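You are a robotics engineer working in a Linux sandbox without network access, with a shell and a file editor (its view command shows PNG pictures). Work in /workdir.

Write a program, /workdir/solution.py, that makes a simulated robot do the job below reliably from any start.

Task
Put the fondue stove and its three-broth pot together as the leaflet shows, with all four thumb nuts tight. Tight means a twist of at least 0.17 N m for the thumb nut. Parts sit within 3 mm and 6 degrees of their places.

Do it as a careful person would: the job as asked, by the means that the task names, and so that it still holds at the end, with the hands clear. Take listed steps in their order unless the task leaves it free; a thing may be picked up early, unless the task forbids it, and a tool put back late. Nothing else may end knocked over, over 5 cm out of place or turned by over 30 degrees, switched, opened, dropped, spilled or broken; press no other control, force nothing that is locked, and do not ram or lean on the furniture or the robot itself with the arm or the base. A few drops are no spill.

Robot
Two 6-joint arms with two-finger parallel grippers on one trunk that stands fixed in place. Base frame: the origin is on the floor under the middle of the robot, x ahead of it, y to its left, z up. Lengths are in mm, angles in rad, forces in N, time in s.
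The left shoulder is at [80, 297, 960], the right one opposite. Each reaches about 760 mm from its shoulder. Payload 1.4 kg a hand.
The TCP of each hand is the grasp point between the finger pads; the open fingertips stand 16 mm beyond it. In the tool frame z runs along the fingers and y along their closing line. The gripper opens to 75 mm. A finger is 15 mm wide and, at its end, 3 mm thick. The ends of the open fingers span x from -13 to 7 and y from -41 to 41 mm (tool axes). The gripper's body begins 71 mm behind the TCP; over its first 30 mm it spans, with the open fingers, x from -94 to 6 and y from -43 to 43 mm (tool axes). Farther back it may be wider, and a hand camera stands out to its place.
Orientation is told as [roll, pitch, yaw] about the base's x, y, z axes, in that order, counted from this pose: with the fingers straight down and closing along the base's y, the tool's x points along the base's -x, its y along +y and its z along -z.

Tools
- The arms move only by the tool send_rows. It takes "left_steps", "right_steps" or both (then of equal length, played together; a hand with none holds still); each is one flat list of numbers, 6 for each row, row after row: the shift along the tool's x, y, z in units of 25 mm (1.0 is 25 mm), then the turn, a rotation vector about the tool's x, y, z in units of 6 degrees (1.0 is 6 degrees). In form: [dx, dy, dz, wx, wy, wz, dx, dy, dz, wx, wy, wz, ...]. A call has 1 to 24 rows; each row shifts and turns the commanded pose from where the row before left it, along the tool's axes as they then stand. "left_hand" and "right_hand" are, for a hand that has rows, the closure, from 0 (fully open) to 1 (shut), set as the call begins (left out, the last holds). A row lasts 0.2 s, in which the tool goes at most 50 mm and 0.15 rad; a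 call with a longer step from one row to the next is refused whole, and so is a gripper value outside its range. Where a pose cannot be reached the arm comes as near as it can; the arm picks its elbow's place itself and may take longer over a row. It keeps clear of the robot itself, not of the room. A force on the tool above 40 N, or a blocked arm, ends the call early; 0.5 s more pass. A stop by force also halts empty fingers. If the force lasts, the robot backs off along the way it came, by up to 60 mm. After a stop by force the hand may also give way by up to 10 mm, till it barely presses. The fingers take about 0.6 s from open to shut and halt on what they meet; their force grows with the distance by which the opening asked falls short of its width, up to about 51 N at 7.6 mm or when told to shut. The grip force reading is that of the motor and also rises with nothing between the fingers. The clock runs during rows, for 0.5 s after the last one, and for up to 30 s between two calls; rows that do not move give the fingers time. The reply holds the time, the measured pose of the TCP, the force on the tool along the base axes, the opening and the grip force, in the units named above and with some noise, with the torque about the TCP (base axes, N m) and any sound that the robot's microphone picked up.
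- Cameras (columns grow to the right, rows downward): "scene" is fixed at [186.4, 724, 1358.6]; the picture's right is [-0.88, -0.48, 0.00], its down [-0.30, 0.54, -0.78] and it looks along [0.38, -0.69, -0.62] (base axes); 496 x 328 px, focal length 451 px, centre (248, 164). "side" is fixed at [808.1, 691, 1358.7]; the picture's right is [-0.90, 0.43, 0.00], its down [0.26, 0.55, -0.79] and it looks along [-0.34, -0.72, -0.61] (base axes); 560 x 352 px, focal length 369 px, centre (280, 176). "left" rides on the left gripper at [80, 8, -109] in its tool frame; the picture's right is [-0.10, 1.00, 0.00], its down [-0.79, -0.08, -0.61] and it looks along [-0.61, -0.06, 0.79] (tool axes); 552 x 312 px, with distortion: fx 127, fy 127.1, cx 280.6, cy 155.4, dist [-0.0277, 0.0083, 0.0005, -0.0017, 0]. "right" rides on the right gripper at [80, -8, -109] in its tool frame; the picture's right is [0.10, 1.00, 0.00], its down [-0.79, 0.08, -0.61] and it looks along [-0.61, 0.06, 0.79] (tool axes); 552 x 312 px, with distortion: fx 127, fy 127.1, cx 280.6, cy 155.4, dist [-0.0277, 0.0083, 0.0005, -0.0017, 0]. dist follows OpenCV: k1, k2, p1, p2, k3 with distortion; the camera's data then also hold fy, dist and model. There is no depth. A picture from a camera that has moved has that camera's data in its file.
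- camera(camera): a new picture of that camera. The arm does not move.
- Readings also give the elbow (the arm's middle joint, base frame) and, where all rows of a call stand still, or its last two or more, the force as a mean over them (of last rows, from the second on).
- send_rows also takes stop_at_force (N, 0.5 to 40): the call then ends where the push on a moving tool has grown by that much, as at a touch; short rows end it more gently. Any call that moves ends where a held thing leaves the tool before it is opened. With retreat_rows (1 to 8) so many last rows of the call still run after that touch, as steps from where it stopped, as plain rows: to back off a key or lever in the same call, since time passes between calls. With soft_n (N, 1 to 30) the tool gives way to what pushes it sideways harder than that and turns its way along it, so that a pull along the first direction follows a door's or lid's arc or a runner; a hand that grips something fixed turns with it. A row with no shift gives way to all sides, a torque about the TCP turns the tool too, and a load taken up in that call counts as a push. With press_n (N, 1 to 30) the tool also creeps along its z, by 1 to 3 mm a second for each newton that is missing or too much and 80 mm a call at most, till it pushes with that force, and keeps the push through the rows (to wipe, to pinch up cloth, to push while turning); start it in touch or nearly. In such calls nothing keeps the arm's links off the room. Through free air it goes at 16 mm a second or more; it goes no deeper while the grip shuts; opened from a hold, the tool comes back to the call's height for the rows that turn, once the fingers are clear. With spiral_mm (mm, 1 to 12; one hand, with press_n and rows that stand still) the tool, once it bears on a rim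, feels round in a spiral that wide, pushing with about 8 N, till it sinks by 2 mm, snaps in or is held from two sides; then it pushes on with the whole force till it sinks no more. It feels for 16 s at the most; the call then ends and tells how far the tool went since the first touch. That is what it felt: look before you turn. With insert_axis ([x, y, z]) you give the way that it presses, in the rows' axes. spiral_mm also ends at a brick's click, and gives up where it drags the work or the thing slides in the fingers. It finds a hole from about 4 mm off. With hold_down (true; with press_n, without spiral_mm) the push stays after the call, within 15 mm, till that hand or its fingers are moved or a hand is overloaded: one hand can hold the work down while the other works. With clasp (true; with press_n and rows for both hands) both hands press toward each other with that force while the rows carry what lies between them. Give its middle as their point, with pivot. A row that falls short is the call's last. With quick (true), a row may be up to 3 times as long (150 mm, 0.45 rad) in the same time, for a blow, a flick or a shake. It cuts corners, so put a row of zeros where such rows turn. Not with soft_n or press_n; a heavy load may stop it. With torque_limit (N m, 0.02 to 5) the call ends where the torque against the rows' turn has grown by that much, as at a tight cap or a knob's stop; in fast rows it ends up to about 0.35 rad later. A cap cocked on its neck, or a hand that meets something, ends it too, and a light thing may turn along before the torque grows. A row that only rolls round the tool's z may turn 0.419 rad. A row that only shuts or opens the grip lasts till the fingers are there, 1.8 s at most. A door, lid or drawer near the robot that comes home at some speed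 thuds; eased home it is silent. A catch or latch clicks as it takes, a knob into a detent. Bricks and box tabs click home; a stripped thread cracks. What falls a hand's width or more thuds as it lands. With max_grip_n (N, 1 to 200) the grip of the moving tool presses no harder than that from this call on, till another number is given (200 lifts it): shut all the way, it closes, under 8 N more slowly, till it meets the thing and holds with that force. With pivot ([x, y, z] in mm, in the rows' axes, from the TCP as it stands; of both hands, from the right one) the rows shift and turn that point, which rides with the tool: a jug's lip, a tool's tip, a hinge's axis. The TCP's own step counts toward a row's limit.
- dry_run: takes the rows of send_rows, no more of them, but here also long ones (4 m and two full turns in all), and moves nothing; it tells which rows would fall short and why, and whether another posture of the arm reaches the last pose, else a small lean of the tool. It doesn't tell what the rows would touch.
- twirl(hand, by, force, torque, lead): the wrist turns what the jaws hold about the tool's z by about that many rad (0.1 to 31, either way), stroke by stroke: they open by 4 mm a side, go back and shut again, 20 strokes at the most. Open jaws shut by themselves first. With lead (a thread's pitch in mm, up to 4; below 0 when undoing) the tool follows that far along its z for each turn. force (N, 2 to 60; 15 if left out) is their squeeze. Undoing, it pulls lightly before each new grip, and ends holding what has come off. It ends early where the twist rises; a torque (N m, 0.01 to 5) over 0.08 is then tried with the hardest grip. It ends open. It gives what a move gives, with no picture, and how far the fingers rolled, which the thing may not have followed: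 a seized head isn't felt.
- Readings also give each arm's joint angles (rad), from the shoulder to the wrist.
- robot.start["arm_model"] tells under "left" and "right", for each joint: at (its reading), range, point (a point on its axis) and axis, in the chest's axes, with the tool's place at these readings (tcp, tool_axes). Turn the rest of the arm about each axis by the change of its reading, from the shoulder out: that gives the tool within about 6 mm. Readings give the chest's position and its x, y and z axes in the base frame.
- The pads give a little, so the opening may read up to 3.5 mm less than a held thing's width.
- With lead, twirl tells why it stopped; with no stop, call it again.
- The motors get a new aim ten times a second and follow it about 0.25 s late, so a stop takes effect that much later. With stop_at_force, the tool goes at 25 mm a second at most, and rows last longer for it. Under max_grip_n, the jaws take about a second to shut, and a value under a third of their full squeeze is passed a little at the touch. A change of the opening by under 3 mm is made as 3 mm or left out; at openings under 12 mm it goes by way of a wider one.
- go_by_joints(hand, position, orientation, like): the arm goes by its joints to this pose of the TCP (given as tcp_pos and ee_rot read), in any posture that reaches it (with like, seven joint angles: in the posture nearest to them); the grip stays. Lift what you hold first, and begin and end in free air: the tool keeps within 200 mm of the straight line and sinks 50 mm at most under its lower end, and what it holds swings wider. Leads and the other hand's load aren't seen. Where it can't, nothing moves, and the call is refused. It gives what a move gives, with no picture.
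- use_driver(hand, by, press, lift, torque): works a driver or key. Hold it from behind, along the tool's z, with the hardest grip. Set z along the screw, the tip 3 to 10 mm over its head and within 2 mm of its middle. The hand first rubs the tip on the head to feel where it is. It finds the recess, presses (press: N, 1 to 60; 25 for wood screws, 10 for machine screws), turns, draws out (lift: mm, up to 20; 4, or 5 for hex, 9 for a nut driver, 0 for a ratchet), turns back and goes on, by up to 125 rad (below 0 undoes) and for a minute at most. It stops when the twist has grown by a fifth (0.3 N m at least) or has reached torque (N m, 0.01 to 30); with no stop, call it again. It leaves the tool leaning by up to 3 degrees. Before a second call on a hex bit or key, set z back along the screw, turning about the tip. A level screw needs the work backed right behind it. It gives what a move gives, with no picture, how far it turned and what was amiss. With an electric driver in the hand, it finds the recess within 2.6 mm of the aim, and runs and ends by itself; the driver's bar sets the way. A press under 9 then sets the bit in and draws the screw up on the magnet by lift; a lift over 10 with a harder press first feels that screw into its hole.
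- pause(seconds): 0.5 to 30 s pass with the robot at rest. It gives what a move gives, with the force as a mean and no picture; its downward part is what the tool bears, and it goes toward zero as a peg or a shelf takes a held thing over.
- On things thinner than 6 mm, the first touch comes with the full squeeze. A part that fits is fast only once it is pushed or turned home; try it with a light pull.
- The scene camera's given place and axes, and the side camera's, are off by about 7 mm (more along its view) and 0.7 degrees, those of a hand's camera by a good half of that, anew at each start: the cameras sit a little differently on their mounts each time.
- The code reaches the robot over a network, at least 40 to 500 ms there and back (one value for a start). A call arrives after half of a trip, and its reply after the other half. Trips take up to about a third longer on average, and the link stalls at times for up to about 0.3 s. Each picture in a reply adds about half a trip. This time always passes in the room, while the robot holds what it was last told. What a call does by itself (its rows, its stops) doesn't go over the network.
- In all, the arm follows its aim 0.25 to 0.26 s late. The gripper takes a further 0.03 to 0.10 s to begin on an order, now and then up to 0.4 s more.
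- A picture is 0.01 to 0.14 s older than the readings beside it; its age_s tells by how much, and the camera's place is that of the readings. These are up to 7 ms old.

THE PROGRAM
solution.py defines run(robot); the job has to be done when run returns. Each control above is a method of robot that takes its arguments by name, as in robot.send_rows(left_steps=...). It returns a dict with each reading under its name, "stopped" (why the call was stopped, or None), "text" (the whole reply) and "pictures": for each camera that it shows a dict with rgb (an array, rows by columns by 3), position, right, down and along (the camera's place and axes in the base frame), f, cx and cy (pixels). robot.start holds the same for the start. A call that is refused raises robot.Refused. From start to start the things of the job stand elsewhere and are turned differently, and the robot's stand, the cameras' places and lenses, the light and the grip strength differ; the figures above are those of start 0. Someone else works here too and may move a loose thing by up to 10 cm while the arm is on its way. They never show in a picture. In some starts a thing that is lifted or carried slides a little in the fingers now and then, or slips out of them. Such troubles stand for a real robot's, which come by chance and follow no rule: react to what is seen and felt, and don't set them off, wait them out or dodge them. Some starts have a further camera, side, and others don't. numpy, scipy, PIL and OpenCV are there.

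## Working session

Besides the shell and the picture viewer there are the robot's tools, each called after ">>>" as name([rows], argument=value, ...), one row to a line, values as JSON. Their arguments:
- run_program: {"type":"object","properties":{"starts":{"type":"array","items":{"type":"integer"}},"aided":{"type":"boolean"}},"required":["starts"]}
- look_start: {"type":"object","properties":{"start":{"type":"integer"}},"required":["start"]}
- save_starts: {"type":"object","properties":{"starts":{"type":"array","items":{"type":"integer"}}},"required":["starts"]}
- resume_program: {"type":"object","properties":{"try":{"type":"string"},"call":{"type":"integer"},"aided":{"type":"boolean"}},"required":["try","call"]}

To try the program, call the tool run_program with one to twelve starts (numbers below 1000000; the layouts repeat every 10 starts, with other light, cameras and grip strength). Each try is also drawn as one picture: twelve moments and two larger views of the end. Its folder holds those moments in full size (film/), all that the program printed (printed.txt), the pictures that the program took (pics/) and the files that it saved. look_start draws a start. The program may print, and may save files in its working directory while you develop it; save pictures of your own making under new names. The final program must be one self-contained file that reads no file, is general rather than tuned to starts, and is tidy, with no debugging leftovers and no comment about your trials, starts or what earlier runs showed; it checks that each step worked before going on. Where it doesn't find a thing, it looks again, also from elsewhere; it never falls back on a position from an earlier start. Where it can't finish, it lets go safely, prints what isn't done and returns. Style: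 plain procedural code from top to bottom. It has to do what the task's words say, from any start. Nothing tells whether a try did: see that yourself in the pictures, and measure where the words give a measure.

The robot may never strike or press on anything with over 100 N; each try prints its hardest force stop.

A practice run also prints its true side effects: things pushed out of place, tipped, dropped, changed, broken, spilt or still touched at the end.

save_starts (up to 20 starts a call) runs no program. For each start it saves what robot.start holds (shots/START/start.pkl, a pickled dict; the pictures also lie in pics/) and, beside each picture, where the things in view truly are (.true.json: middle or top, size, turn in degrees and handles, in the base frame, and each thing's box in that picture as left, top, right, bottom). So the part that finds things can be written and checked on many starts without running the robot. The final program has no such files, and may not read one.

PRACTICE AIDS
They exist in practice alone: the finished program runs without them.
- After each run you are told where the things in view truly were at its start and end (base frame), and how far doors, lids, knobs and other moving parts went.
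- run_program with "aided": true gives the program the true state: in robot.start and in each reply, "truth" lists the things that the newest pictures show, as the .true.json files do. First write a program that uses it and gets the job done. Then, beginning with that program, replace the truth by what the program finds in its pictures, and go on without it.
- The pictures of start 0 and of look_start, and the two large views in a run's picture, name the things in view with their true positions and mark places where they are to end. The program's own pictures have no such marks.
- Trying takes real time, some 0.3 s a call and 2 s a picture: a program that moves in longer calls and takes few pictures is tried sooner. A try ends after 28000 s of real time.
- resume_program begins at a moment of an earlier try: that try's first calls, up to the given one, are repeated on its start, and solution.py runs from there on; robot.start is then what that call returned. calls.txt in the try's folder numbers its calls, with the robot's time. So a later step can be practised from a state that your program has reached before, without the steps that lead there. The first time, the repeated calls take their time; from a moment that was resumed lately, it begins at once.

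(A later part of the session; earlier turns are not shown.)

```bash
cd /workdir && cat src/g_plan.py
```

```text
# ---------------------------------------------------------------- planning

COURSES = np.arange(36) * 10 * DEG
TILTS = np.arange(0, 71, 5) * DEG


def skin(shape):
    """Points all over a shape."""
    points = []
    for solid in shape:
        points += [np.linspace(a, b, int(norm(b - a) / 5) + 2) for a, b in solid.get("edges", ())]
        for a, b in zip(solid.get("profile", ())[:-1], solid.get("profile", ())[1:]):
            for radius, z in np.linspace(a, b, int(norm(b - a) / 10) + 2):
                angles = np.linspace(0, 2 * np.pi, int(1.2 * radius) + 5, endpoint=False)
                points.append(solid["at"] + UP * z + radius * heading(angles))
    return np.unique(np.concatenate(points).round(1), axis=0)


SKINS = {kind: skin(shape) for kind, shape in SHAPES.items()}


def hand_blocks(arm, opening, load=None):
    """The convex solids of a hand, and of the part that it holds, in the tool's frame."""
    blocks = [block(solid["corners"] + (0, side * opening / 2, 0), "blind") for side in (-1, 1) for solid in FINGERS[side]]
    blocks += HAND + HAND_CAMERA[SIDES[arm["name"]]]
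    if load:
        points = apply(load["offset"], SKINS[load["kind"]])
        ways = np.array(np.meshgrid(*[(-1, 0, 1)] * 3)).reshape(3, -1).T @ load["offset"][:3, :3].T
        blocks.append(block(points[np.unique((points @ ways.T).argmax(0))], "blind"))
    return blocks


def clearances(poses, blocks, things):
    """How near the blocks come, at each of the poses, to each of the things."""
    result = np.full((len(poses), len(things)), 25.0)
    corners = np.concatenate([solid["corners"] for solid in blocks])
    low, high = corners.min(0) - 25, corners.max(0) + 25
    floor = (poses[:, 2, :3] @ corners.T).min(1) + poses[:, 2, 3] - 25
    for k, thing in enumerate(things):
        points = apply(pose_of(thing), SKINS[thing["kind"]])
        near = np.flatnonzero((floor < points[:, 2].max()) & (norm(poses[:, :2, 3] - points[:, :2].mean(0)) < 330))
        local = ((points - poses[near, None, :3, 3]) @ poses[near, :3, :3]).astype(np.float32)
        rows, columns = np.nonzero(np.all((local > low) & (local < high), -1) & (points[:, 2] > floor[near, None]))
        local = local[rows, columns].T
        apart = np.min([(solid["planes"][:, :3] @ local + solid["planes"][:, 3:]).max(0) for solid in blocks], 0)
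        np.minimum.at(result[:, k], near[rows], apart)
    return result


def strain(arm, poses):
    """The cost of the arm's posture for each of the poses: it grows near full stretch and near the joints' stops."""
    cost = np.full(poses.shape[:-2], np.inf)
    near = norm(poses[..., :3, 3] - 240 * poses[..., :3, 2] - arm["points"][1]) < 620
    if near.any():
        angles, miss = solve(arm, poses[near])
        _, points, axes = forward(arm, angles)
        upper, lower = (np.cross(points[:, k + 1] - points[:, k], axes[:, 1]) for k in (1, 2))
        slack = norm(upper) + norm(lower) - norm(upper + lower)
        room = np.minimum(angles - arm["range"][0], arm["range"][1] - angles).min(1) / DEG
        cost[near] = np.where((miss < 0.3) & (slack > 3) & (room > 3), 2 * np.exp(-slack / 14) + 3 * np.exp(-room / 8), np.inf)
    return cost


def trespass(poses, blocks):
    """The cost of coming near the table or the robot's stand, or of reaching out beyond the patch where the parts lay."""
    corners = np.concatenate([solid["corners"] for solid in blocks[2:3] + blocks[5:6] + HAND + blocks[8:10]])
    world = poses[:, None, :3, 3] + corners @ np.swapaxes(poses[:, :3, :3], 1, 2)
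    low, high = WORLD["patch"]
    beyond = np.maximum(np.maximum(low[1] - world[..., 1], world[..., 1] - high[1] - 40), world[..., 0] - high[0]).max(1)
    height = world[..., 2].min(1) - TABLE
    off_stand = np.maximum(world[..., 0] - 190, world[..., 2] - 970).min(1) > 0
    tips = (poses[:, 2, :3] @ np.r_[blocks[0]["corners"], blocks[3]["corners"]].T).min(1) + poses[:, 2, 3] - TABLE
    return np.where((height > 8) & (tips > 0.3) & off_stand, 0.03 * np.maximum(beyond, 0) + 3 * np.exp(-height / 8), np.inf)


def room_needed(thing, own):
    """Small parts that stand loose are given a wide berth; the part in question and the stove need less."""
    return -1.0 if thing is own else 0.0 if on_stove(thing) else 7.0 if thing["kind"] == "leg" else 3.0


def on_stove(part):
    return part["kind"] == "base" or part["carrier"] is PARTS[0]


def pose_costs(arm, poses, opening, things, own, rise):
    """What it costs to come down by rise to each of the poses; infinite where the hand would touch something."""
    cost = np.maximum(strain(arm, poses), strain(arm, shifted(poses, UP * rise)))
    blocks, possible = hand_blocks(arm, opening), np.isfinite(cost)
    apart = np.min([clearances(shifted(poses[possible], UP * z), blocks, things) for z in (0, 18, 40)], 0)
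    spare = apart - [room_needed(thing, own) for thing in things]
    weights = np.array([2 if thing is own else 4 for thing in things])
    cost[possible] += trespass(poses[possible], blocks) + np.where(spare > 0, weights * np.exp(-np.abs(spare) / 4), np.inf).sum(1)
    return cost


def grips_of(grip, tilts=TILTS):
    """The ways to hold a part, as TCP poses in its frame: by course, tilt and side."""
    course, tilt, side = np.meshgrid(COURSES, tilts, [-1, 1] if "wall" in grip else [0], indexing="ij")
    bite = 16 - min((grip["top"] - grip["low"]) / 2, 14)
    place = np.stack([-bite * np.sin(tilt) - np.cos(tilt), side * grip.get("wall", 0),
                      grip["low"] + 16 * np.cos(tilt) + 7 * np.abs(np.sin(tilt))], -1)
    return frame(axes=rot(np.multiply.outer(course, UP))) @ frame(place, aimed(0, tilt))


def hooks_of(grip):
    """The TCP's poses, in a hollow part's frame, with the shut fingertips just behind its near wall."""
    course, tilt = np.meshgrid(COURSES, TILTS[:12], indexing="ij")
    tip = np.stack([grip["width"] / 2 - grip["wall"] + 5 + 7 * np.tan(tilt), 0 * tilt, 0 * tilt + grip["top"] - 7], -1)
    return frame(axes=rot(np.multiply.outer(course, UP))) @ frame(tip, aimed(0, tilt)) @ frame((-7, 0, -16))


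HOLDS = {kind: grips_of(grip) for kind, grip in GRIPS.items()}
LYING_HOLDS = grips_of(dict(low=52, top=63), np.radians([-80, -70, -60, -50, -40, -30, 30, 40, 50, 55, 60, 65]))
OTHER_END = frame((0, 0, 80), rot((np.pi, 0, 0)))


def lying(part):
    return part["kind"] == "leg" and abs(pose_of(part)[2, 2]) < 0.6


def known_parts(*but):
    return [part for part in PARTS if part["found"] and not any(part is other for other in but)]


def repetition(poses):
    """The cost of poses that are like those already tried for this step."""
    return sum(2 * np.exp(-(norm((poses - tried)[..., :3, 3]) / 25) ** 2 - (norm((poses - tried)[..., :3, 2]) / 0.25) ** 2)
               for tried in WORLD["tried"])


def pick_costs(part, holds, opening=None):
    """By arm, the cost of each way to take hold of a part where it is."""
    poses = pose_of(part) @ holds
    extra = 0.6 * (160 * DEG - lean_of(poses)) ** 2 + repetition(poses)
    return {name: pose_costs(arm, poses, opening or GRIPS[part["kind"]]["opening"], known_parts(), part, 45) + extra
            for name, arm in ARMS.items()}


def place_costs(part, holds, goal, rise):
    """By arm, the cost of each way to hold a part at a goal."""
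    return {name: pose_costs(arm, goal @ holds, GRIPS[part["kind"]]["opening"], known_parts(part), part, rise)
            for name, arm in ARMS.items()}


def least(costs):
    return min(cost.min() for cost in costs.values())


def cheapest(plans):
    return min(plans, key=lambda plan: plan["cost"], default={"cost": np.inf})


def best_of(poses, cost):
    return poses[np.unravel_index(cost.argmin(), cost.shape)]


def best_transfer(part, holds, picks, places, goal, period):
    """The cheapest grip that serves at both ends; the goal may be turned by any multiple of the period."""
    plans = []
    for name, place in places.items():
        for turn in range(0, len(COURSES), max(period // 10, 1)):
            cost = picks[name] + np.roll(place, -turn, 0)
            plans.append({"cost": cost.min(), "move": "park", "part": part, "arm": ARMS[name], "grip": best_of(holds, cost),
                          "goal": goal @ upright(0, 0, 0, COURSES[turn])})
    return cheapest(plans)


def resampled(track, marks, wanted):
    return np.stack([np.interp(wanted, marks, angles) for angles in track.T], 1)


def paced(arm, track, pace):
    """The same track of joint angles in steps of at most so many mm."""
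    poses = tool(arm, track)
    steps = gap(poses[1:], poses[:-1])
    marks = np.r_[0, np.cumsum(np.maximum(norm(steps[:, :3]), 280 * norm(steps[:, 3:])) + 1e-6)]
    return resampled(track, marks, np.linspace(0, marks[-1], int(marks[-1] / pace) + 2)[1:])


def route(arm, goal):
    """A track of joint angles to the goal, as clear of the parts as can be. What is out of reach on the way is cut short."""
    start, last = tool(arm), solve(arm, goal)[0]
    blocks, things = hand_blocks(arm, max(arm["width"], arm["opening"]), arm["load"]), known_parts(arm["load"])
    best = np.inf, None
    for rise in (0, 30, 60, 100, 150, 200):
        for pull in (0, 50, 110):
            cost, top = 0.004 * (rise + pull), max(start[2, 3], goal[2, 3]) + rise
            if cost > best[0]:
                continue
            ends = [[pose, shifted(pose, UP * min(top - pose[2, 3], 90 - pull / 2)),
                     shifted(pose, UP * (top - pose[2, 3]) + pull * heading(bearing(arm["points"][0] - pose[:3, 3])))]
                    for pose in (start, goal)]
            track, miss = solve(arm, between(ends[0] + ends[1][::-1], 15), arm["angles"])
            track = np.vstack([arm["angles"], track[miss < 1], last])
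            poses = tool(arm, paced(arm, track, 15))
            spare = clearances(poses, blocks, things).min(1)
            cost += 5 * np.sum(np.exp(-spare / 4) - np.exp(-25 / 4)) + np.minimum(trespass(poses, blocks), 500).mean()
            cost += 0.1 * np.minimum(strain(arm, poses), 10).sum() + 0.1 * np.sum(miss >= 1)
            best = min(best, (cost, track), key=lambda pair: pair[0])
    return paced(arm, best[1], 30)


def room_round(places, *but):
    """How far places on the table are from the nearest part."""
    return cKDTree(np.concatenate([apply(pose_of(other), SKINS[other["kind"]])[:, :2]
                                   for other in known_parts(*but)])).query(places[:, :2])[0]


def free_spots(part, reach, cost_of):
    """A few places on the table with so much room round them, well apart and the cheapest first."""
    spots = lattice(*WORLD["patch"], 10)[:, :2]
    spots = spots[(spots @ WORLD["hull"][:, :2].T + WORLD["hull"][:, 2]).max(1) < -0.7 * reach]
    room = room_round(spots, part) - reach
    costs = np.where(room > 8, cost_of(spots) + 3 * np.exp(-room / 30), np.inf)
    chosen = []
    while len(chosen) < 8 and np.isfinite(costs.min()):
        chosen.append(spots[costs.argmin()])
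        costs[norm(spots - chosen[-1]) < 55] = np.inf
    return [np.r_[spot, 0] for spot in chosen]


def reach_of(part):
    return norm(SKINS[part["kind"]][:, :2]).max()


def stretch_cost(spots, costs, easy=400):
    """A rough cost for getting at spots with the arm that has the best of the given costs."""
    arm = ARMS[min(costs, key=lambda name: costs[name].min())]
    return ((norm(spots - arm["points"][0, :2]) - easy) / 150) ** 2


def best_relay(part, picks, places, goal):
    """The cheapest way to set a part down at a spot from which another grip takes it on to its goal."""
    holds, period, plans = HOLDS[part["kind"]], KINDS[part["kind"]]["period"], []
    for spot in free_spots(part, reach_of(part), lambda spots: stretch_cost(spots, picks) + stretch_cost(spots, places)):
        there = place_costs(part, holds, shifted(STANDING, spot), 45)
        for turn in range(period // 10 or 1):
            turned = {name: np.roll(cost, -turn, 0) for name, cost in there.items()}
            plans.append(best_transfer(part, holds, picks, turned, upright(*spot, COURSES[turn]) @ STANDING, period))
            plans[-1]["cost"] += best_transfer(part, holds, turned, places, goal, period)["cost"] + 1
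    return cheapest(plans)


def place_of(seat):
    """The pose that a seat asks of its part; in a stack, as near to the stove's axis as the part below allows."""
    pose = pose_of(PARTS[0]) @ seat["offset"]
    if seat["on"] != "base":
        pose[:2, 3] += 0.7 * (pose_of(named(seat["on"])[0]) - pose)[:2, 3]
    return pose


def best_hook(part):
    """The cheapest way to hook the fingertips into a hollow part and pull it nearer."""
    hooks = hooks_of(GRIPS[part["kind"]])
    pulls = -45 * heading(COURSES + yaw_of(pose_of(part)))
    room = np.min([room_round(middle_of(part) + share * pulls, part) for share in (0.5, 1)], 0) - KINDS[part["kind"]]["foot"]
    plans = []
    for name, cost in pick_costs(part, hooks, 3).items():
        nearer = pulls @ heading(bearing(ARMS[name]["points"][0] - middle_of(part)))
        cost = cost + np.where((room > 8) & (nearer > 25), 10 - nearer / 10, np.inf)[:, None]
        plans.append({"cost": cost.min(), "move": "hook", "part": part, "arm": ARMS[name], "grip": best_of(hooks, cost),
                      "goal": shifted(pose_of(part), pulls[cost.min(1).argmin()])})
    return cheapest(plans)


def swung(part, grips, slant):
    """A part's pose after jaws that shut aslant have turned it about the place where they hold it."""
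    pivots = frame((pose_of(part) @ grips)[..., :3, 3])
    return pivots @ upright(0, 0, 0, slant) @ inv(pivots) @ pose_of(part)


def best_righting(leg):
    """The cheapest way to stand a fallen leg up; failing that, to lay it where and how that can be done."""
    ways = []
    for end in (np.eye(4), OTHER_END):
        for slant in np.radians([0, -20, 20, -40, 40]):
            holds = inv(pose_of(leg)) @ swung(leg, end @ LYING_HOLDS, slant) @ end @ LYING_HOLDS
            costs = pick_costs(leg, holds, GRIPS["leg"]["opening"] + 40 * abs(slant))
            ways.append(({name: cost + 6 * abs(slant) for name, cost in costs.items()}, {"end": end, "slant": slant}))
    picks = min((costs for costs, _ in ways), key=least)
    stands = [shifted(STANDING, spot) for spot in free_spots(leg, 14, lambda spots: stretch_cost(spots, picks, 520))]
    stands = [(place_costs(leg, LYING_HOLDS, goal, 45), goal) for goal in stands]
    plans = [{**best_transfer(leg, LYING_HOLDS, costs, *stand, 0), **way} for costs, way in ways for stand in stands]
    for spot in free_spots(leg, 42, lambda spots: stretch_cost(spots, picks, 330))[:4] if cheapest(plans)["cost"] > 12 else ():
        goals = [upright(*spot, yaw) @ LYING for yaw in COURSES[::3]]
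        there = [place_costs(leg, LYING_HOLDS, goal, 45) for goal in goals]
        onward = [cheapest(best_transfer(leg, LYING_HOLDS, costs, *stand, 0) for stand in stands)["cost"] for costs in there]
        for k, goal in enumerate(goals):
            plan = cheapest({**best_transfer(leg, LYING_HOLDS, costs, there[k], goal, 360), **way} for costs, way in ways)
            plans.append({**plan, "cost": plan["cost"] + min(onward[k], onward[k - 6]) + 3})
    return cheapest(plans)


def best_move(parts, seat):
    """The cheapest next move of one of the parts toward a seat: straight there, by way of the table or nearer on a hook."""
    if lying(parts[0]):
        return cheapest(best_righting(part) for part in parts)
    kind, goal = seat["kind"], place_of(seat)
    places = place_costs(parts[0], HOLDS[kind], goal, seat["entry"] + 18)
    picks = [pick_costs(part, HOLDS[kind]) for part in parts]
    plan = cheapest({**best_transfer(part, HOLDS[kind], costs, places, goal, KINDS[kind]["period"]), "move": "fit"}
                    for part, costs in zip(parts, picks))
    costs, part = min(zip(picks, parts), key=lambda pair: least(pair[0]))
    if plan["cost"] > 8 and np.isfinite(least(costs)):
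        plan = cheapest([plan, best_relay(part, costs, places, goal)])
    if least(costs) > 8 and "wall" in GRIPS[kind] and not on_stove(part):
        plan = cheapest([plan, best_hook(part)])
    return plan


def best_clearing(parts, seat):
    """The cheapest way to take away a small part that stands in the way of the next move."""
    hindrances = []
    for other in known_parts(*parts):
        if not on_stove(other) and not lying(other) and KINDS[other["kind"]]["foot"] < 30:
            other["found"] = False
            hindrances.append((best_move(parts, seat), other))
            other["found"] = True
    plans = []
    for freed, other in sorted(hindrances, key=lambda pair: pair[0]["cost"])[:2]:
        if not np.isfinite(freed["cost"]):
            break
        holds, offset = HOLDS[other["kind"]], other["offset"]
        picks, busy = pick_costs(other, holds), [middle_of(other), middle_of(freed["part"]), freed["goal"][:3, 3]]
        for spot in free_spots(other, reach_of(other), lambda spots: stretch_cost(spots, picks)
                               + sum(20 * np.exp(-norm(spots - place[:2]) / 60) for place in busy))[:4]:
            goal = other["offset"] = shifted(STANDING, spot)
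            plans.append(best_transfer(other, holds, picks, place_costs(other, holds, goal, 45), goal, 0))
            plans[-1]["cost"] = 0.5 * plans[-1]["cost"] + best_move(parts, seat)["cost"]
            other["offset"] = offset
    return cheapest(plans)


def best_parking(arm):
    """The pose on the table in which a hand can most easily leave what it holds."""
    part = arm["load"]
    spots = free_spots(part, reach_of(part), lambda spots: ((norm(spots - arm["points"][0, :2]) - 450) / 150) ** 2)
    goals = np.array([part["came_from"]] + [upright(*spot, yaw) @ STANDING for spot in spots for yaw in COURSES])
    cost = pose_costs(arm, goals @ inv(part["offset"]), GRIPS[part["kind"]]["opening"], known_parts(part), part, 45)
    return goals[(cost + 2 * (np.arange(len(goals)) > 0)).argmin()]


def best_strokes(nut):
    """The arm, the first grip and the angle of the strokes that turn a nut on its rod farthest for the least cost."""
    plans = []
    for name, cost in place_costs(nut, HOLDS["nut"], pose_of(nut), 30).items():
        for count in range(3, 14):
            mean = np.mean([np.roll(cost, k, 0) for k in range(count)], 0) + 25 / count + 2 * TILTS[:, None] ** 2
            mean += repetition(pose_of(nut) @ HOLDS["nut"]) / 2
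            plans.append({"cost": mean.min(), "arm": ARMS[name], "span": COURSES[count - 1], "grip": best_of(HOLDS["nut"], mean)})
    return cheapest(plans)


# ---------------------------------------------------------------- getting about

# Where the hands wait: x, y, z, course and tilt in degrees.
HOMES = {"left": (270, 420, 1020, 15, 12), "right": (290, -320, 1020, 0, 12)}


def station(x, y, z, course, tilt):
    return frame((x, y, z), aimed(course * DEG, tilt * DEG))


def lead(arm, goal, opening=None):
    """Takes a hand to a pose in free air."""
    for _ in range(3):
        follow({arm["name"]: route(arm, goal)}, opening=opening)
        if norm(gap(goal, tool(arm)) * LEVER) < 40:
            return
    check(False, f"the {arm['name']} hand falls short")


def send_home(arm):
    home = station(*HOMES[arm["name"]])
    if norm(gap(home, tool(arm)) * LEVER) > 40:
        lead(arm, home)


def travel(arm, goal, opening=None):
    """Takes a hand to a pose in free air; the other hand goes out of its way first, unless it grips something."""
    for other in ARMS.values():
        if other is not arm and other["opening"] > 0:
            send_home(other)
    lead(arm, goal, opening)


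def rise(arm, height):
    """Lifts a hand straight up, as far as it can follow."""
    poses = shifted(tool(arm), np.outer(np.linspace(height, 0, 8), UP))
    glide({arm["name"]: [poses[np.argmax(solve(arm, poses, arm["angles"])[1] < 1)]]}, pace=12)
```

```bash
cd /workdir && cat src/b0_solids.py src/b1_shapes.py src/b2_kinds.py; cat z_run.py devlog.py; cat x3.py
```

```text
# ---------------------------------------------------------------- shapes
# A look has a colour, on a table of brightness 160, and spreads of log brightness and of two hues.
# The first four are vague: they may be brighter or darker than what lies beside them.

LOOKS = {"unknown": ((100, 100, 100), (9, 9, 9)), "blind": ((100, 100, 100), (9, 9, 9)),
         "mirror": ((105, 105, 112), (0.9, 0.07, 0.09)), "rod": ((105, 105, 112), (0.9, 0.07, 0.09)),
         "table": ((160, 160, 157), (0.6, 0.06, 0.08)), "black": ((30, 30, 31), (0.5, 0.12, 0.12)),
         "finger": ((40, 40, 40), (0.5, 0.12, 0.12)), "slate": ((82, 85, 90), (0.4, 0.06, 0.07)),
         "steel": ((108, 108, 115), (0.55, 0.05, 0.07)),
         "dim": ((84, 84, 91), (0.55, 0.05, 0.07)), "blue": ((42, 72, 118), (0.6, 0.25, 0.35)),
         "paste": ((65, 140, 205), (0.5, 0.2, 0.25)), "brass": ((108, 85, 37), (0.6, 0.12, 0.22)),
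         "wood": ((108, 81, 57), (0.5, 0.1, 0.14)), "hole": ((45, 32, 18), (0.9, 0.3, 0.4)),
         "red": ((100, 47, 45), (0.5, 0.35, 0.2)), "cream": ((120, 114, 99), (0.5, 0.07, 0.08))}
LOOK = {name: k for k, name in enumerate(LOOKS)}
VAGUE = np.arange(len(LOOKS)) < 4
COLOURS, SPREADS = np.array(list(LOOKS.values())).swapaxes(0, 1)


def lathe(profile, looks, at=(0, 0)):
    """A turned solid: its profile of (radius, height) runs outward below and upward outside."""
    profile = np.array(profile, float)
    low, high = profile[:, 1].min(), profile[:, 1].max()
    at = np.array([at[0], at[1], 0.0])
    circles = profile[:-1] if np.all(profile[0] == profile[-1]) else profile
    return {"profile": profile, "at": at, "circles": circles[circles[:, 0] > 0],
            "looks": np.array([LOOK[name] for name in looks]),
            "middle": at + UP * (low + high) / 2, "reach": np.hypot(profile[:, 0].max(), (high - low) / 2)}


def block(corners, look):
    """A convex solid round its corners."""
    corners = np.array(corners, float)
    hull = ConvexHull(corners)
    edges = [corners[np.delete(face, j)] for k, face in enumerate(hull.simplices)
             for j, other in enumerate(hull.neighbors[k])
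             if other > k and hull.equations[k, :3] @ hull.equations[other, :3] < 0.9999]
    middle = corners.mean(0)
    return {"planes": np.unique(hull.equations.round(6), axis=0), "edges": edges, "corners": corners,
            "looks": np.array([LOOK[look]]), "middle": middle, "reach": norm(corners - middle).max()}


def slab(middle, half, look, yaw=0.0):
    signs = np.array([(x, y, z) for x in (-1, 1) for y in (-1, 1) for z in (-1, 1)])
    return block(apply(upright(*middle, yaw), signs * half), look)


def mirrored(corners, side, look):
    return [block([(x, side * y, z) for x, y, z in corners], look)]


CORNERS = np.array([(67.0, 67.0), (67.0, -67.0), (-67.0, 67.0), (-67.0, -67.0)])
SHAPES = {
    "base": [slab((0, 0, 9), (87.5, 87.5, 9), "slate"), lathe([(48.5, 18.05), (0, 18.05)], ["mirror"])]
            + [lathe([(3, 18), (3, 119), (0, 119)], ["rod"] * 2, corner) for corner in CORNERS],
    "dish": [lathe([(0, 0), (47, 0), (47, 20), (44, 20), (44, 4), (34, 4), (34, 10.5), (30.7, 10), (30.7, 4), (0, 4)],
                   ["mirror", "mirror", "steel", "dim", "dim", "dim", "steel", "dim", "dim"])],
    "cup": [lathe([(0, 0), (29, 0), (29, 28), (26, 28), (26, 4), (0, 4)], ["black"] * 5)],
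    "tin": [lathe([(0, 0), (25, 0), (25, 37), (21.3, 38), (0, 38)], ["blue", "blue", "blue", "paste"])],
    "cover": [lathe([(26, 0), (29, 0), (29, 19), (13.3, 19), (13.3, 16), (26, 16), (26, 0)], ["brass"] * 6)],
    "snuffer": [lathe([(7.8, 8.7), (7.8, 22), (0, 22)], ["black"] * 2),
                lathe([(0, 0), (12, 0), (12, 4), (25, 7), (25, 8.4), (0, 8.8)], ["dim"] * 3 + ["steel"] * 2)],
    "leg": [lathe([(4.4, 0), (10.3, 0), (10.8, 0.5), (10.8, 79.5), (10.3, 80), (4.4, 80), (4.4, 0)], ["wood"] * 5 + ["hole"])],
    "ring": [lathe([(57, 0), (76.3, 0), (76.3, 10), (57, 10), (57, 0)], ["black"] * 4)]
            + [lathe([(4, 0), (12.5, 0), (12.5, 10), (4, 10), (4, 0)], ["black"] * 4, corner) for corner in CORNERS]
            + [slab((*0.84 * corner, 5), (7, 7, 5), "black", bearing(corner)) for corner in CORNERS],
    "nut": [lathe([(3, 0), (11.3, 0), (12.5, 1.2), (12.5, 11.8), (11.3, 13), (3, 13), (3, 0)], ["brass"] * 5 + ["hole"])],
    "pot": [lathe([(0, 0), (55, 0), (55, 7), (66, 7), (70, 12), (70, 90), (67.5, 90), (67, 11), (0, 11)],
                  ["red"] * 6 + ["cream"] * 2)]
           + [slab((side * 84, 0, 69), (16, 15, 5), "black") for side in (-1, 1)],
    "divider": [lathe([(0, 76), (8.5, 76), (8.5, 96), (0, 96)], ["black"] * 3)]
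               + [slab(33 * heading(turn) + 33 * UP, (33, 1, 33), "mirror", turn) for turn in np.radians([0, 120, 240])],
    "guard": [lathe([(63, 0), (66, 0), (66, 7.5), (72, 9), (47, 13), (47, 23), (43.5, 23), (43.5, 7.5), (63, 7.5), (63, 0)],
                    ["rod"] * 3 + ["mirror"] * 4 + ["rod"] * 2)],
}
FINGER_TIP = [(7, 0, 16), (7, 2.3, 16), (-4, 0, 16), (-4, 2, 16), (-16, 0, 3.6), (-16, 2, 3.6)]
FINGER_WAIST = [(7, 0, -10.7), (7, 7.2, -10.7), (-25.3, 0, -10.7), (-25.3, 3, -10.7)]
FINGER_ROOT = [(7, 0, -48), (7, 22.7, -48), (-49, 0, -48), (-49, 10, -48)]
FINGER_MOUNT = [(x, y, z) for x in (9, -90) for y in (-2, 28) for z in (-46, -75)]
FINGER_HULL = FINGER_MOUNT + [(x, y, 22) for x in (12, -12) for y in (-5, 9)]
FINGERS = {side: mirrored(FINGER_TIP + FINGER_WAIST, side, "finger") + mirrored(FINGER_WAIST + FINGER_ROOT, side, "finger")
           + mirrored(FINGER_MOUNT, side, "blind") for side in (-1, 1)}
FINGER_BLINDS = {side: mirrored(FINGER_HULL, side, "blind") for side in (-1, 1)}
HAND = [slab((-43, 0, -80), (53, 50, 23), "blind"), slab((-43, 0, -150), (34, 34, 50), "blind")]
HAND_CAMERA = {side: [block(apply(frame((86.7, 8 * side, -117.7), rot((0, -0.66, 0))), slab((0, 0, 0), (15, 15, 15), "blind")["corners"]),
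                            "blind"), slab((40, 5 * side, -118), (50, 12, 9), "blind")] for side in (-1, 1)}

# foot: radius on the table; period: degrees after which it looks the same (0: round);
# sure, likely: the scores that count as a find in one picture and in several.
KINDS = {
    "base": dict(count=1, foot=87, period=90, sure=0.42, likely=0.3),
    "pot": dict(count=1, foot=63, period=180, sure=0.33, likely=0.22),
    "ring": dict(count=1, foot=75, period=90, sure=0.45, likely=0.35),
    "tin": dict(count=1, foot=25, period=0, sure=0.4, likely=0.3),
    "cover": dict(count=1, foot=29, period=0, sure=0.4, likely=0.3),
    "cup": dict(count=1, foot=29, period=0, sure=0.5, likely=0.35),
    "snuffer": dict(count=1, foot=25, period=0, sure=0.5, likely=0.3),
    "dish": dict(count=1, foot=45, period=0, sure=0.4, likely=0.24),
    "guard": dict(count=1, foot=72, period=0, sure=0.4, likely=0.22),
    "leg": dict(count=4, foot=11, period=0, sure=0.4, likely=0.27),
    "nut": dict(count=4, foot=12, period=0, sure=0.4, likely=0.3),
    "divider": dict(count=1, foot=20, period=120, sure=0.4, likely=0.28),
}
ROOM = (230, -640), (870, 540)

# width: what lies between the pads; opening: on the way there; low, top: the heights between which the pads hold;
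# wall: for a part that is held by its wall, that wall's radius.
GRIPS = {
    "base": dict(width=6, opening=30, low=42, top=70),
    "dish": dict(width=3, opening=17, low=8, top=20, wall=45.5),
    "cup": dict(width=58, opening=75, low=11, top=28),
    "tin": dict(width=50, opening=67, low=27, top=38),
    "cover": dict(width=58, opening=75, low=3, top=19),
    "snuffer": dict(width=15, opening=33, low=10, top=22),
    "leg": dict(width=22, opening=42, low=45, top=80),
    "ring": dict(width=18.5, opening=36, low=1.5, top=10, wall=66),
    "nut": dict(width=25, opening=42, low=1.5, top=13),
    "pot": dict(width=4, opening=22, low=58, top=90, wall=68.5),
    "divider": dict(width=17, opening=35, low=74, top=96),
    "guard": dict(width=4, opening=20, low=15, top=23, wall=45),
}

# The leaflet's steps in order. height: of the part's place above the table; entry: how far above that place it first
# meets its seat; rim: the radius at which it does; play: the room that the seat leaves; yaw: its turn on the base.
SEATS = {
    "dish": dict(on="base", height=12, entry=6, rim=47, play=1.5),
    "cup": dict(on="dish", height=16, entry=6.5, rim=29, play=1.5),
    "tin": dict(on="cup", height=20, entry=24, rim=25, play=1),
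    "cover": dict(on="tin", height=44, entry=14, rim=26, play=1),
    "snuffer": dict(on="cover", height=59, entry=4, rim=12, play=1.2),
    "leg": dict(on="base", height=18, entry=101, rim=4, play=1.2),
    "ring": dict(on="base", height=98, entry=21, rim=80, play=0.8),
    "nut": dict(on="base", height=114, entry=5, rim=3, play=0.2),
    "pot": dict(on="ring", height=100, entry=8, rim=55, play=1.8, yaw=90 * DEG),
    "divider": dict(on="pot", height=112, entry=79, rim=50, play=1.2),
    "guard": dict(on="pot", height=183, entry=8, rim=60, play=1.5),
}
NUT_DOWN = 108.0  # the height of a nut that bears on the ring
TWIST = 0.33  # N m; well above what counts as tight, as the joints' friction shows in the reading
SLIPPING_TWIST = 0.24  # N m; asked for once the pads must be slipping round a nut


def begin(robot):
    connect(robot)
    start_tracking(robot.start)
    WORLD.update(seats=list_seats(), tried=[], draws=0)
    survey()
    WORLD["first_place"] = pose_of(PARTS[0])[:3, 3]


def withdraw():
    """Leaves the hands empty and clear of the table."""
    for _ in range(3):
        try:
            if not all(seat["done"] for seat in WORLD["seats"]):
                free_hands()
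            for arm in ARMS.values():
                send_home(arm)
            return
        except Exception as trouble:
            print(f"Trouble in withdrawing: {trouble}")


def run(robot):
    try:
        begin(robot)
        assemble()
    except Exception as trouble:
        print(f"Trouble in looking about: {trouble}")
    withdraw()
    undone = [seat["kind"] for seat in WORLD["seats"] if not seat["done"]]
    print("Not done: " + ", ".join(undone) if undone else "The stove is put together.")

# ---- development wrapper (not in the final program)
import pickle as _pickle, time as _time, traceback as _tb
np.set_printoptions(precision=1, suppress=True, linewidth=170)
_LOG = []; _NOTES = []; _SEEN = {}
def err(P): return np.r_[P[:3, 3], rotvec(P) / DEG]
def note(*a): _NOTES.append(f'{len(_LOG) - 1} ' + ' '.join(' '.join(str(x).split()).replace('[ ', '[').replace(' ]', ']') if isinstance(x, np.ndarray) else str(x) for x in a))
def _strip(r):
    r = dict(r); r['pictures'] = {c: {k: v for k, v in p.items() if k != 'rgb'} for c, p in r.get('pictures', {}).items()}
    return r
class _Spy:
    def __init__(s, robot): s.r = robot; s.start = robot.start; s.Refused = robot.Refused; _LOG.append(('start', {}, _strip(robot.start)))
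    def __getattr__(s, n):
        def f(**k):
            r = getattr(s.r, n)(**k); _LOG.append((n, k, _strip(r)))
            if r.get('stopped'): note('STOP', r['stopped'])
            if 'out of reach' in r.get('text', ''): note('REACH', r['text'].split('out of reach')[1][35:140])
            return r
        return f
_digest = digest
def digest(view, *a):
    _digest(view, *a); arm = view['camera']['carrier']
    _SEEN[len(_LOG) - 1] = dict(pose=view['pose'], tool=tool(arm) if arm else None, things=[(t['kind'], t['pose'], t.get('support'), t.get('shown'), t['offset'][1, 3]) for t in scene_for(view)])
_fill = fill
def fill(seat):
    if _LOG[-1][0] != 'start': _pickle.dump(({k: v for k, v in WORLD.items() if k not in ('robot', 'reply')}, ARMS, CAMERAS, PARTS), open(f'state_{len(_LOG) - 1 + _BASE}.pkl', 'wb'))
    return _fill(seat)
_BASE = 0; _STATE = None
#STATE
if _STATE:
    import base64 as _b64, zlib as _z
    def begin(robot):
        w, a, c, p = _pickle.loads(_z.decompress(_b64.b64decode(_STATE)))
        WORLD.update(w, robot=robot); ARMS.update(a); CAMERAS.update(c); PARTS[:] = p
        for part in PARTS: part['shape'] = SHAPES[part['kind']]
        for seat in WORLD['seats']:
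            if not seat['done']: seat.update(SEATS[seat['kind']]); seat['offset'][2, 3] = seat['height']
_run = run
def run(robot):
    t0 = _time.time(); c0 = _time.process_time()
    try: _run(_Spy(robot))
    except BaseException: print(_tb.format_exc()[-900:])
    finally:
        _pickle.dump(_LOG, open('log.pkl', 'wb')); _pickle.dump(_SEEN, open('seen.pkl', 'wb')); open('notes.txt', 'w').write('\n'.join(_NOTES) + '\n')
        print('DEV calls', len(_LOG), 'pics', sum(n == 'camera' for n, k, r in _LOG), 'real', round(_time.time() - t0), 'cpu', round(_time.process_time() - c0))
def start_afresh(arm):
    name, angles = arm["name"], arm["angles"]
    pose = forward(arm, angles + arm["lag"][0])[0]
    e = Rotation.from_matrix(pose[:3, :3] @ FINGERS_DOWN.T).as_euler("xyz"); r0 = WORLD["reply"]
    take_readings(WORLD["robot"].go_by_joints(hand=name, position=[float(x) for x in pose[:3, 3]], orientation=[float(x) for x in e], like=r0[name + "_joint angles"]))
    arm.update(told=pose, aim=angles, way=np.zeros(6))

def creep2(arm, point, shift, rest):
    _, points, axes = forward(arm, arm["angles"] + arm["errors"])
    slopes = np.cross(axes[:3], point - points[:3]); W = np.diag([1, 1, 0.1])
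    step = np.linalg.solve(slopes @ W @ slopes.T + 100 * np.eye(3), slopes @ W @ shift)
    if step[1] < 0:
        slopes[1] = 0
        step = np.linalg.solve(slopes @ W @ slopes.T + 100 * np.eye(3), slopes @ W @ shift)
    gain = step @ slopes
    step[1] += (1 - arm["way"][1]) * arm["lag"][1, 1]; arm["way"][1] = 1
    P = forward(arm, inverse(arm, arm["told"], arm["angles"])[0] + np.r_[step, 0, 0, 0])[0]
    s = inv(arm["told"]) @ P; arm["told"] = P
    take_readings(WORLD["robot"].send_rows(right_steps=[float(x) for x in np.r_[s[:3, 3] / 25, rotvec(s) / (6 * DEG)]] + [0.0] * 6 * rest))
    return gain

def run(robot):
    connect(robot); start_tracking(robot.start)
    arm = ARMS["right"]; name = "right"; out = []; foot = lambda: tool(arm)[:3, 3]
    arm["lag"][1, :3] = np.array([0.06, 0.35, 0.08]) * DEG; arm["lag_cov"][:, 1, 1] *= 0.1
    for k, P in enumerate((station(490, -120, 900, 20, 20), station(660, -120, 890, 15, 50))):
        glide({name: [shifted(P, UP * 20)]}); place = P[:3, 3]
        for rep in range(6):
            for method in ("old", "1.0", "1.8"):
                glide({name: [shifted(P, UP * 20)]}); T = []
                if method == "old":
                    settle(arm, shifted(P, UP * 6), 1.3, 3); n0 = len(_LOG)
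                    for _ in range(6):
                        if norm((place + 3 * UP - foot()) * [1, 1, 0.4]) < 0.6: break
                        creep(arm, foot(), place + 3 * UP - foot()); T.append(np.r_[foot() - place, 0, 0, 0])
                    while foot()[2] > place[2] - 3 and len(T) < 25:
                        sh = np.r_[(place - foot())[:2] * (foot()[2] > place[2] + 0.5), -1.8]; creep(arm, foot(), sh); T.append(np.r_[foot() - place, sh])
                else:
                    pace = float(method); settle(arm, shifted(P, UP * 9), 2.5, 2); T.append(np.r_[foot() - place, 0, 0, 0])
                    while foot()[2] > place[2] - 3 and len(T) < 25:
                        aside, height = (place - foot())[:2], foot()[2] - place[2]
                        sh = np.r_[0.7 * aside, -np.clip(height + pace - 4 * max(0, norm(aside) - 0.5), 0, pace if height < 5 else 2)] if height > 0 else np.r_[0, 0, -pace]
                        g = creep2(arm, foot(), sh, 1); T.append(np.r_[foot() - place, g])
                out.append(dict(k=k, method=method, T=np.array(T)))
    _pickle.dump(out, open("id.pkl", "wb")); print(arm["lag"] / DEG)
```

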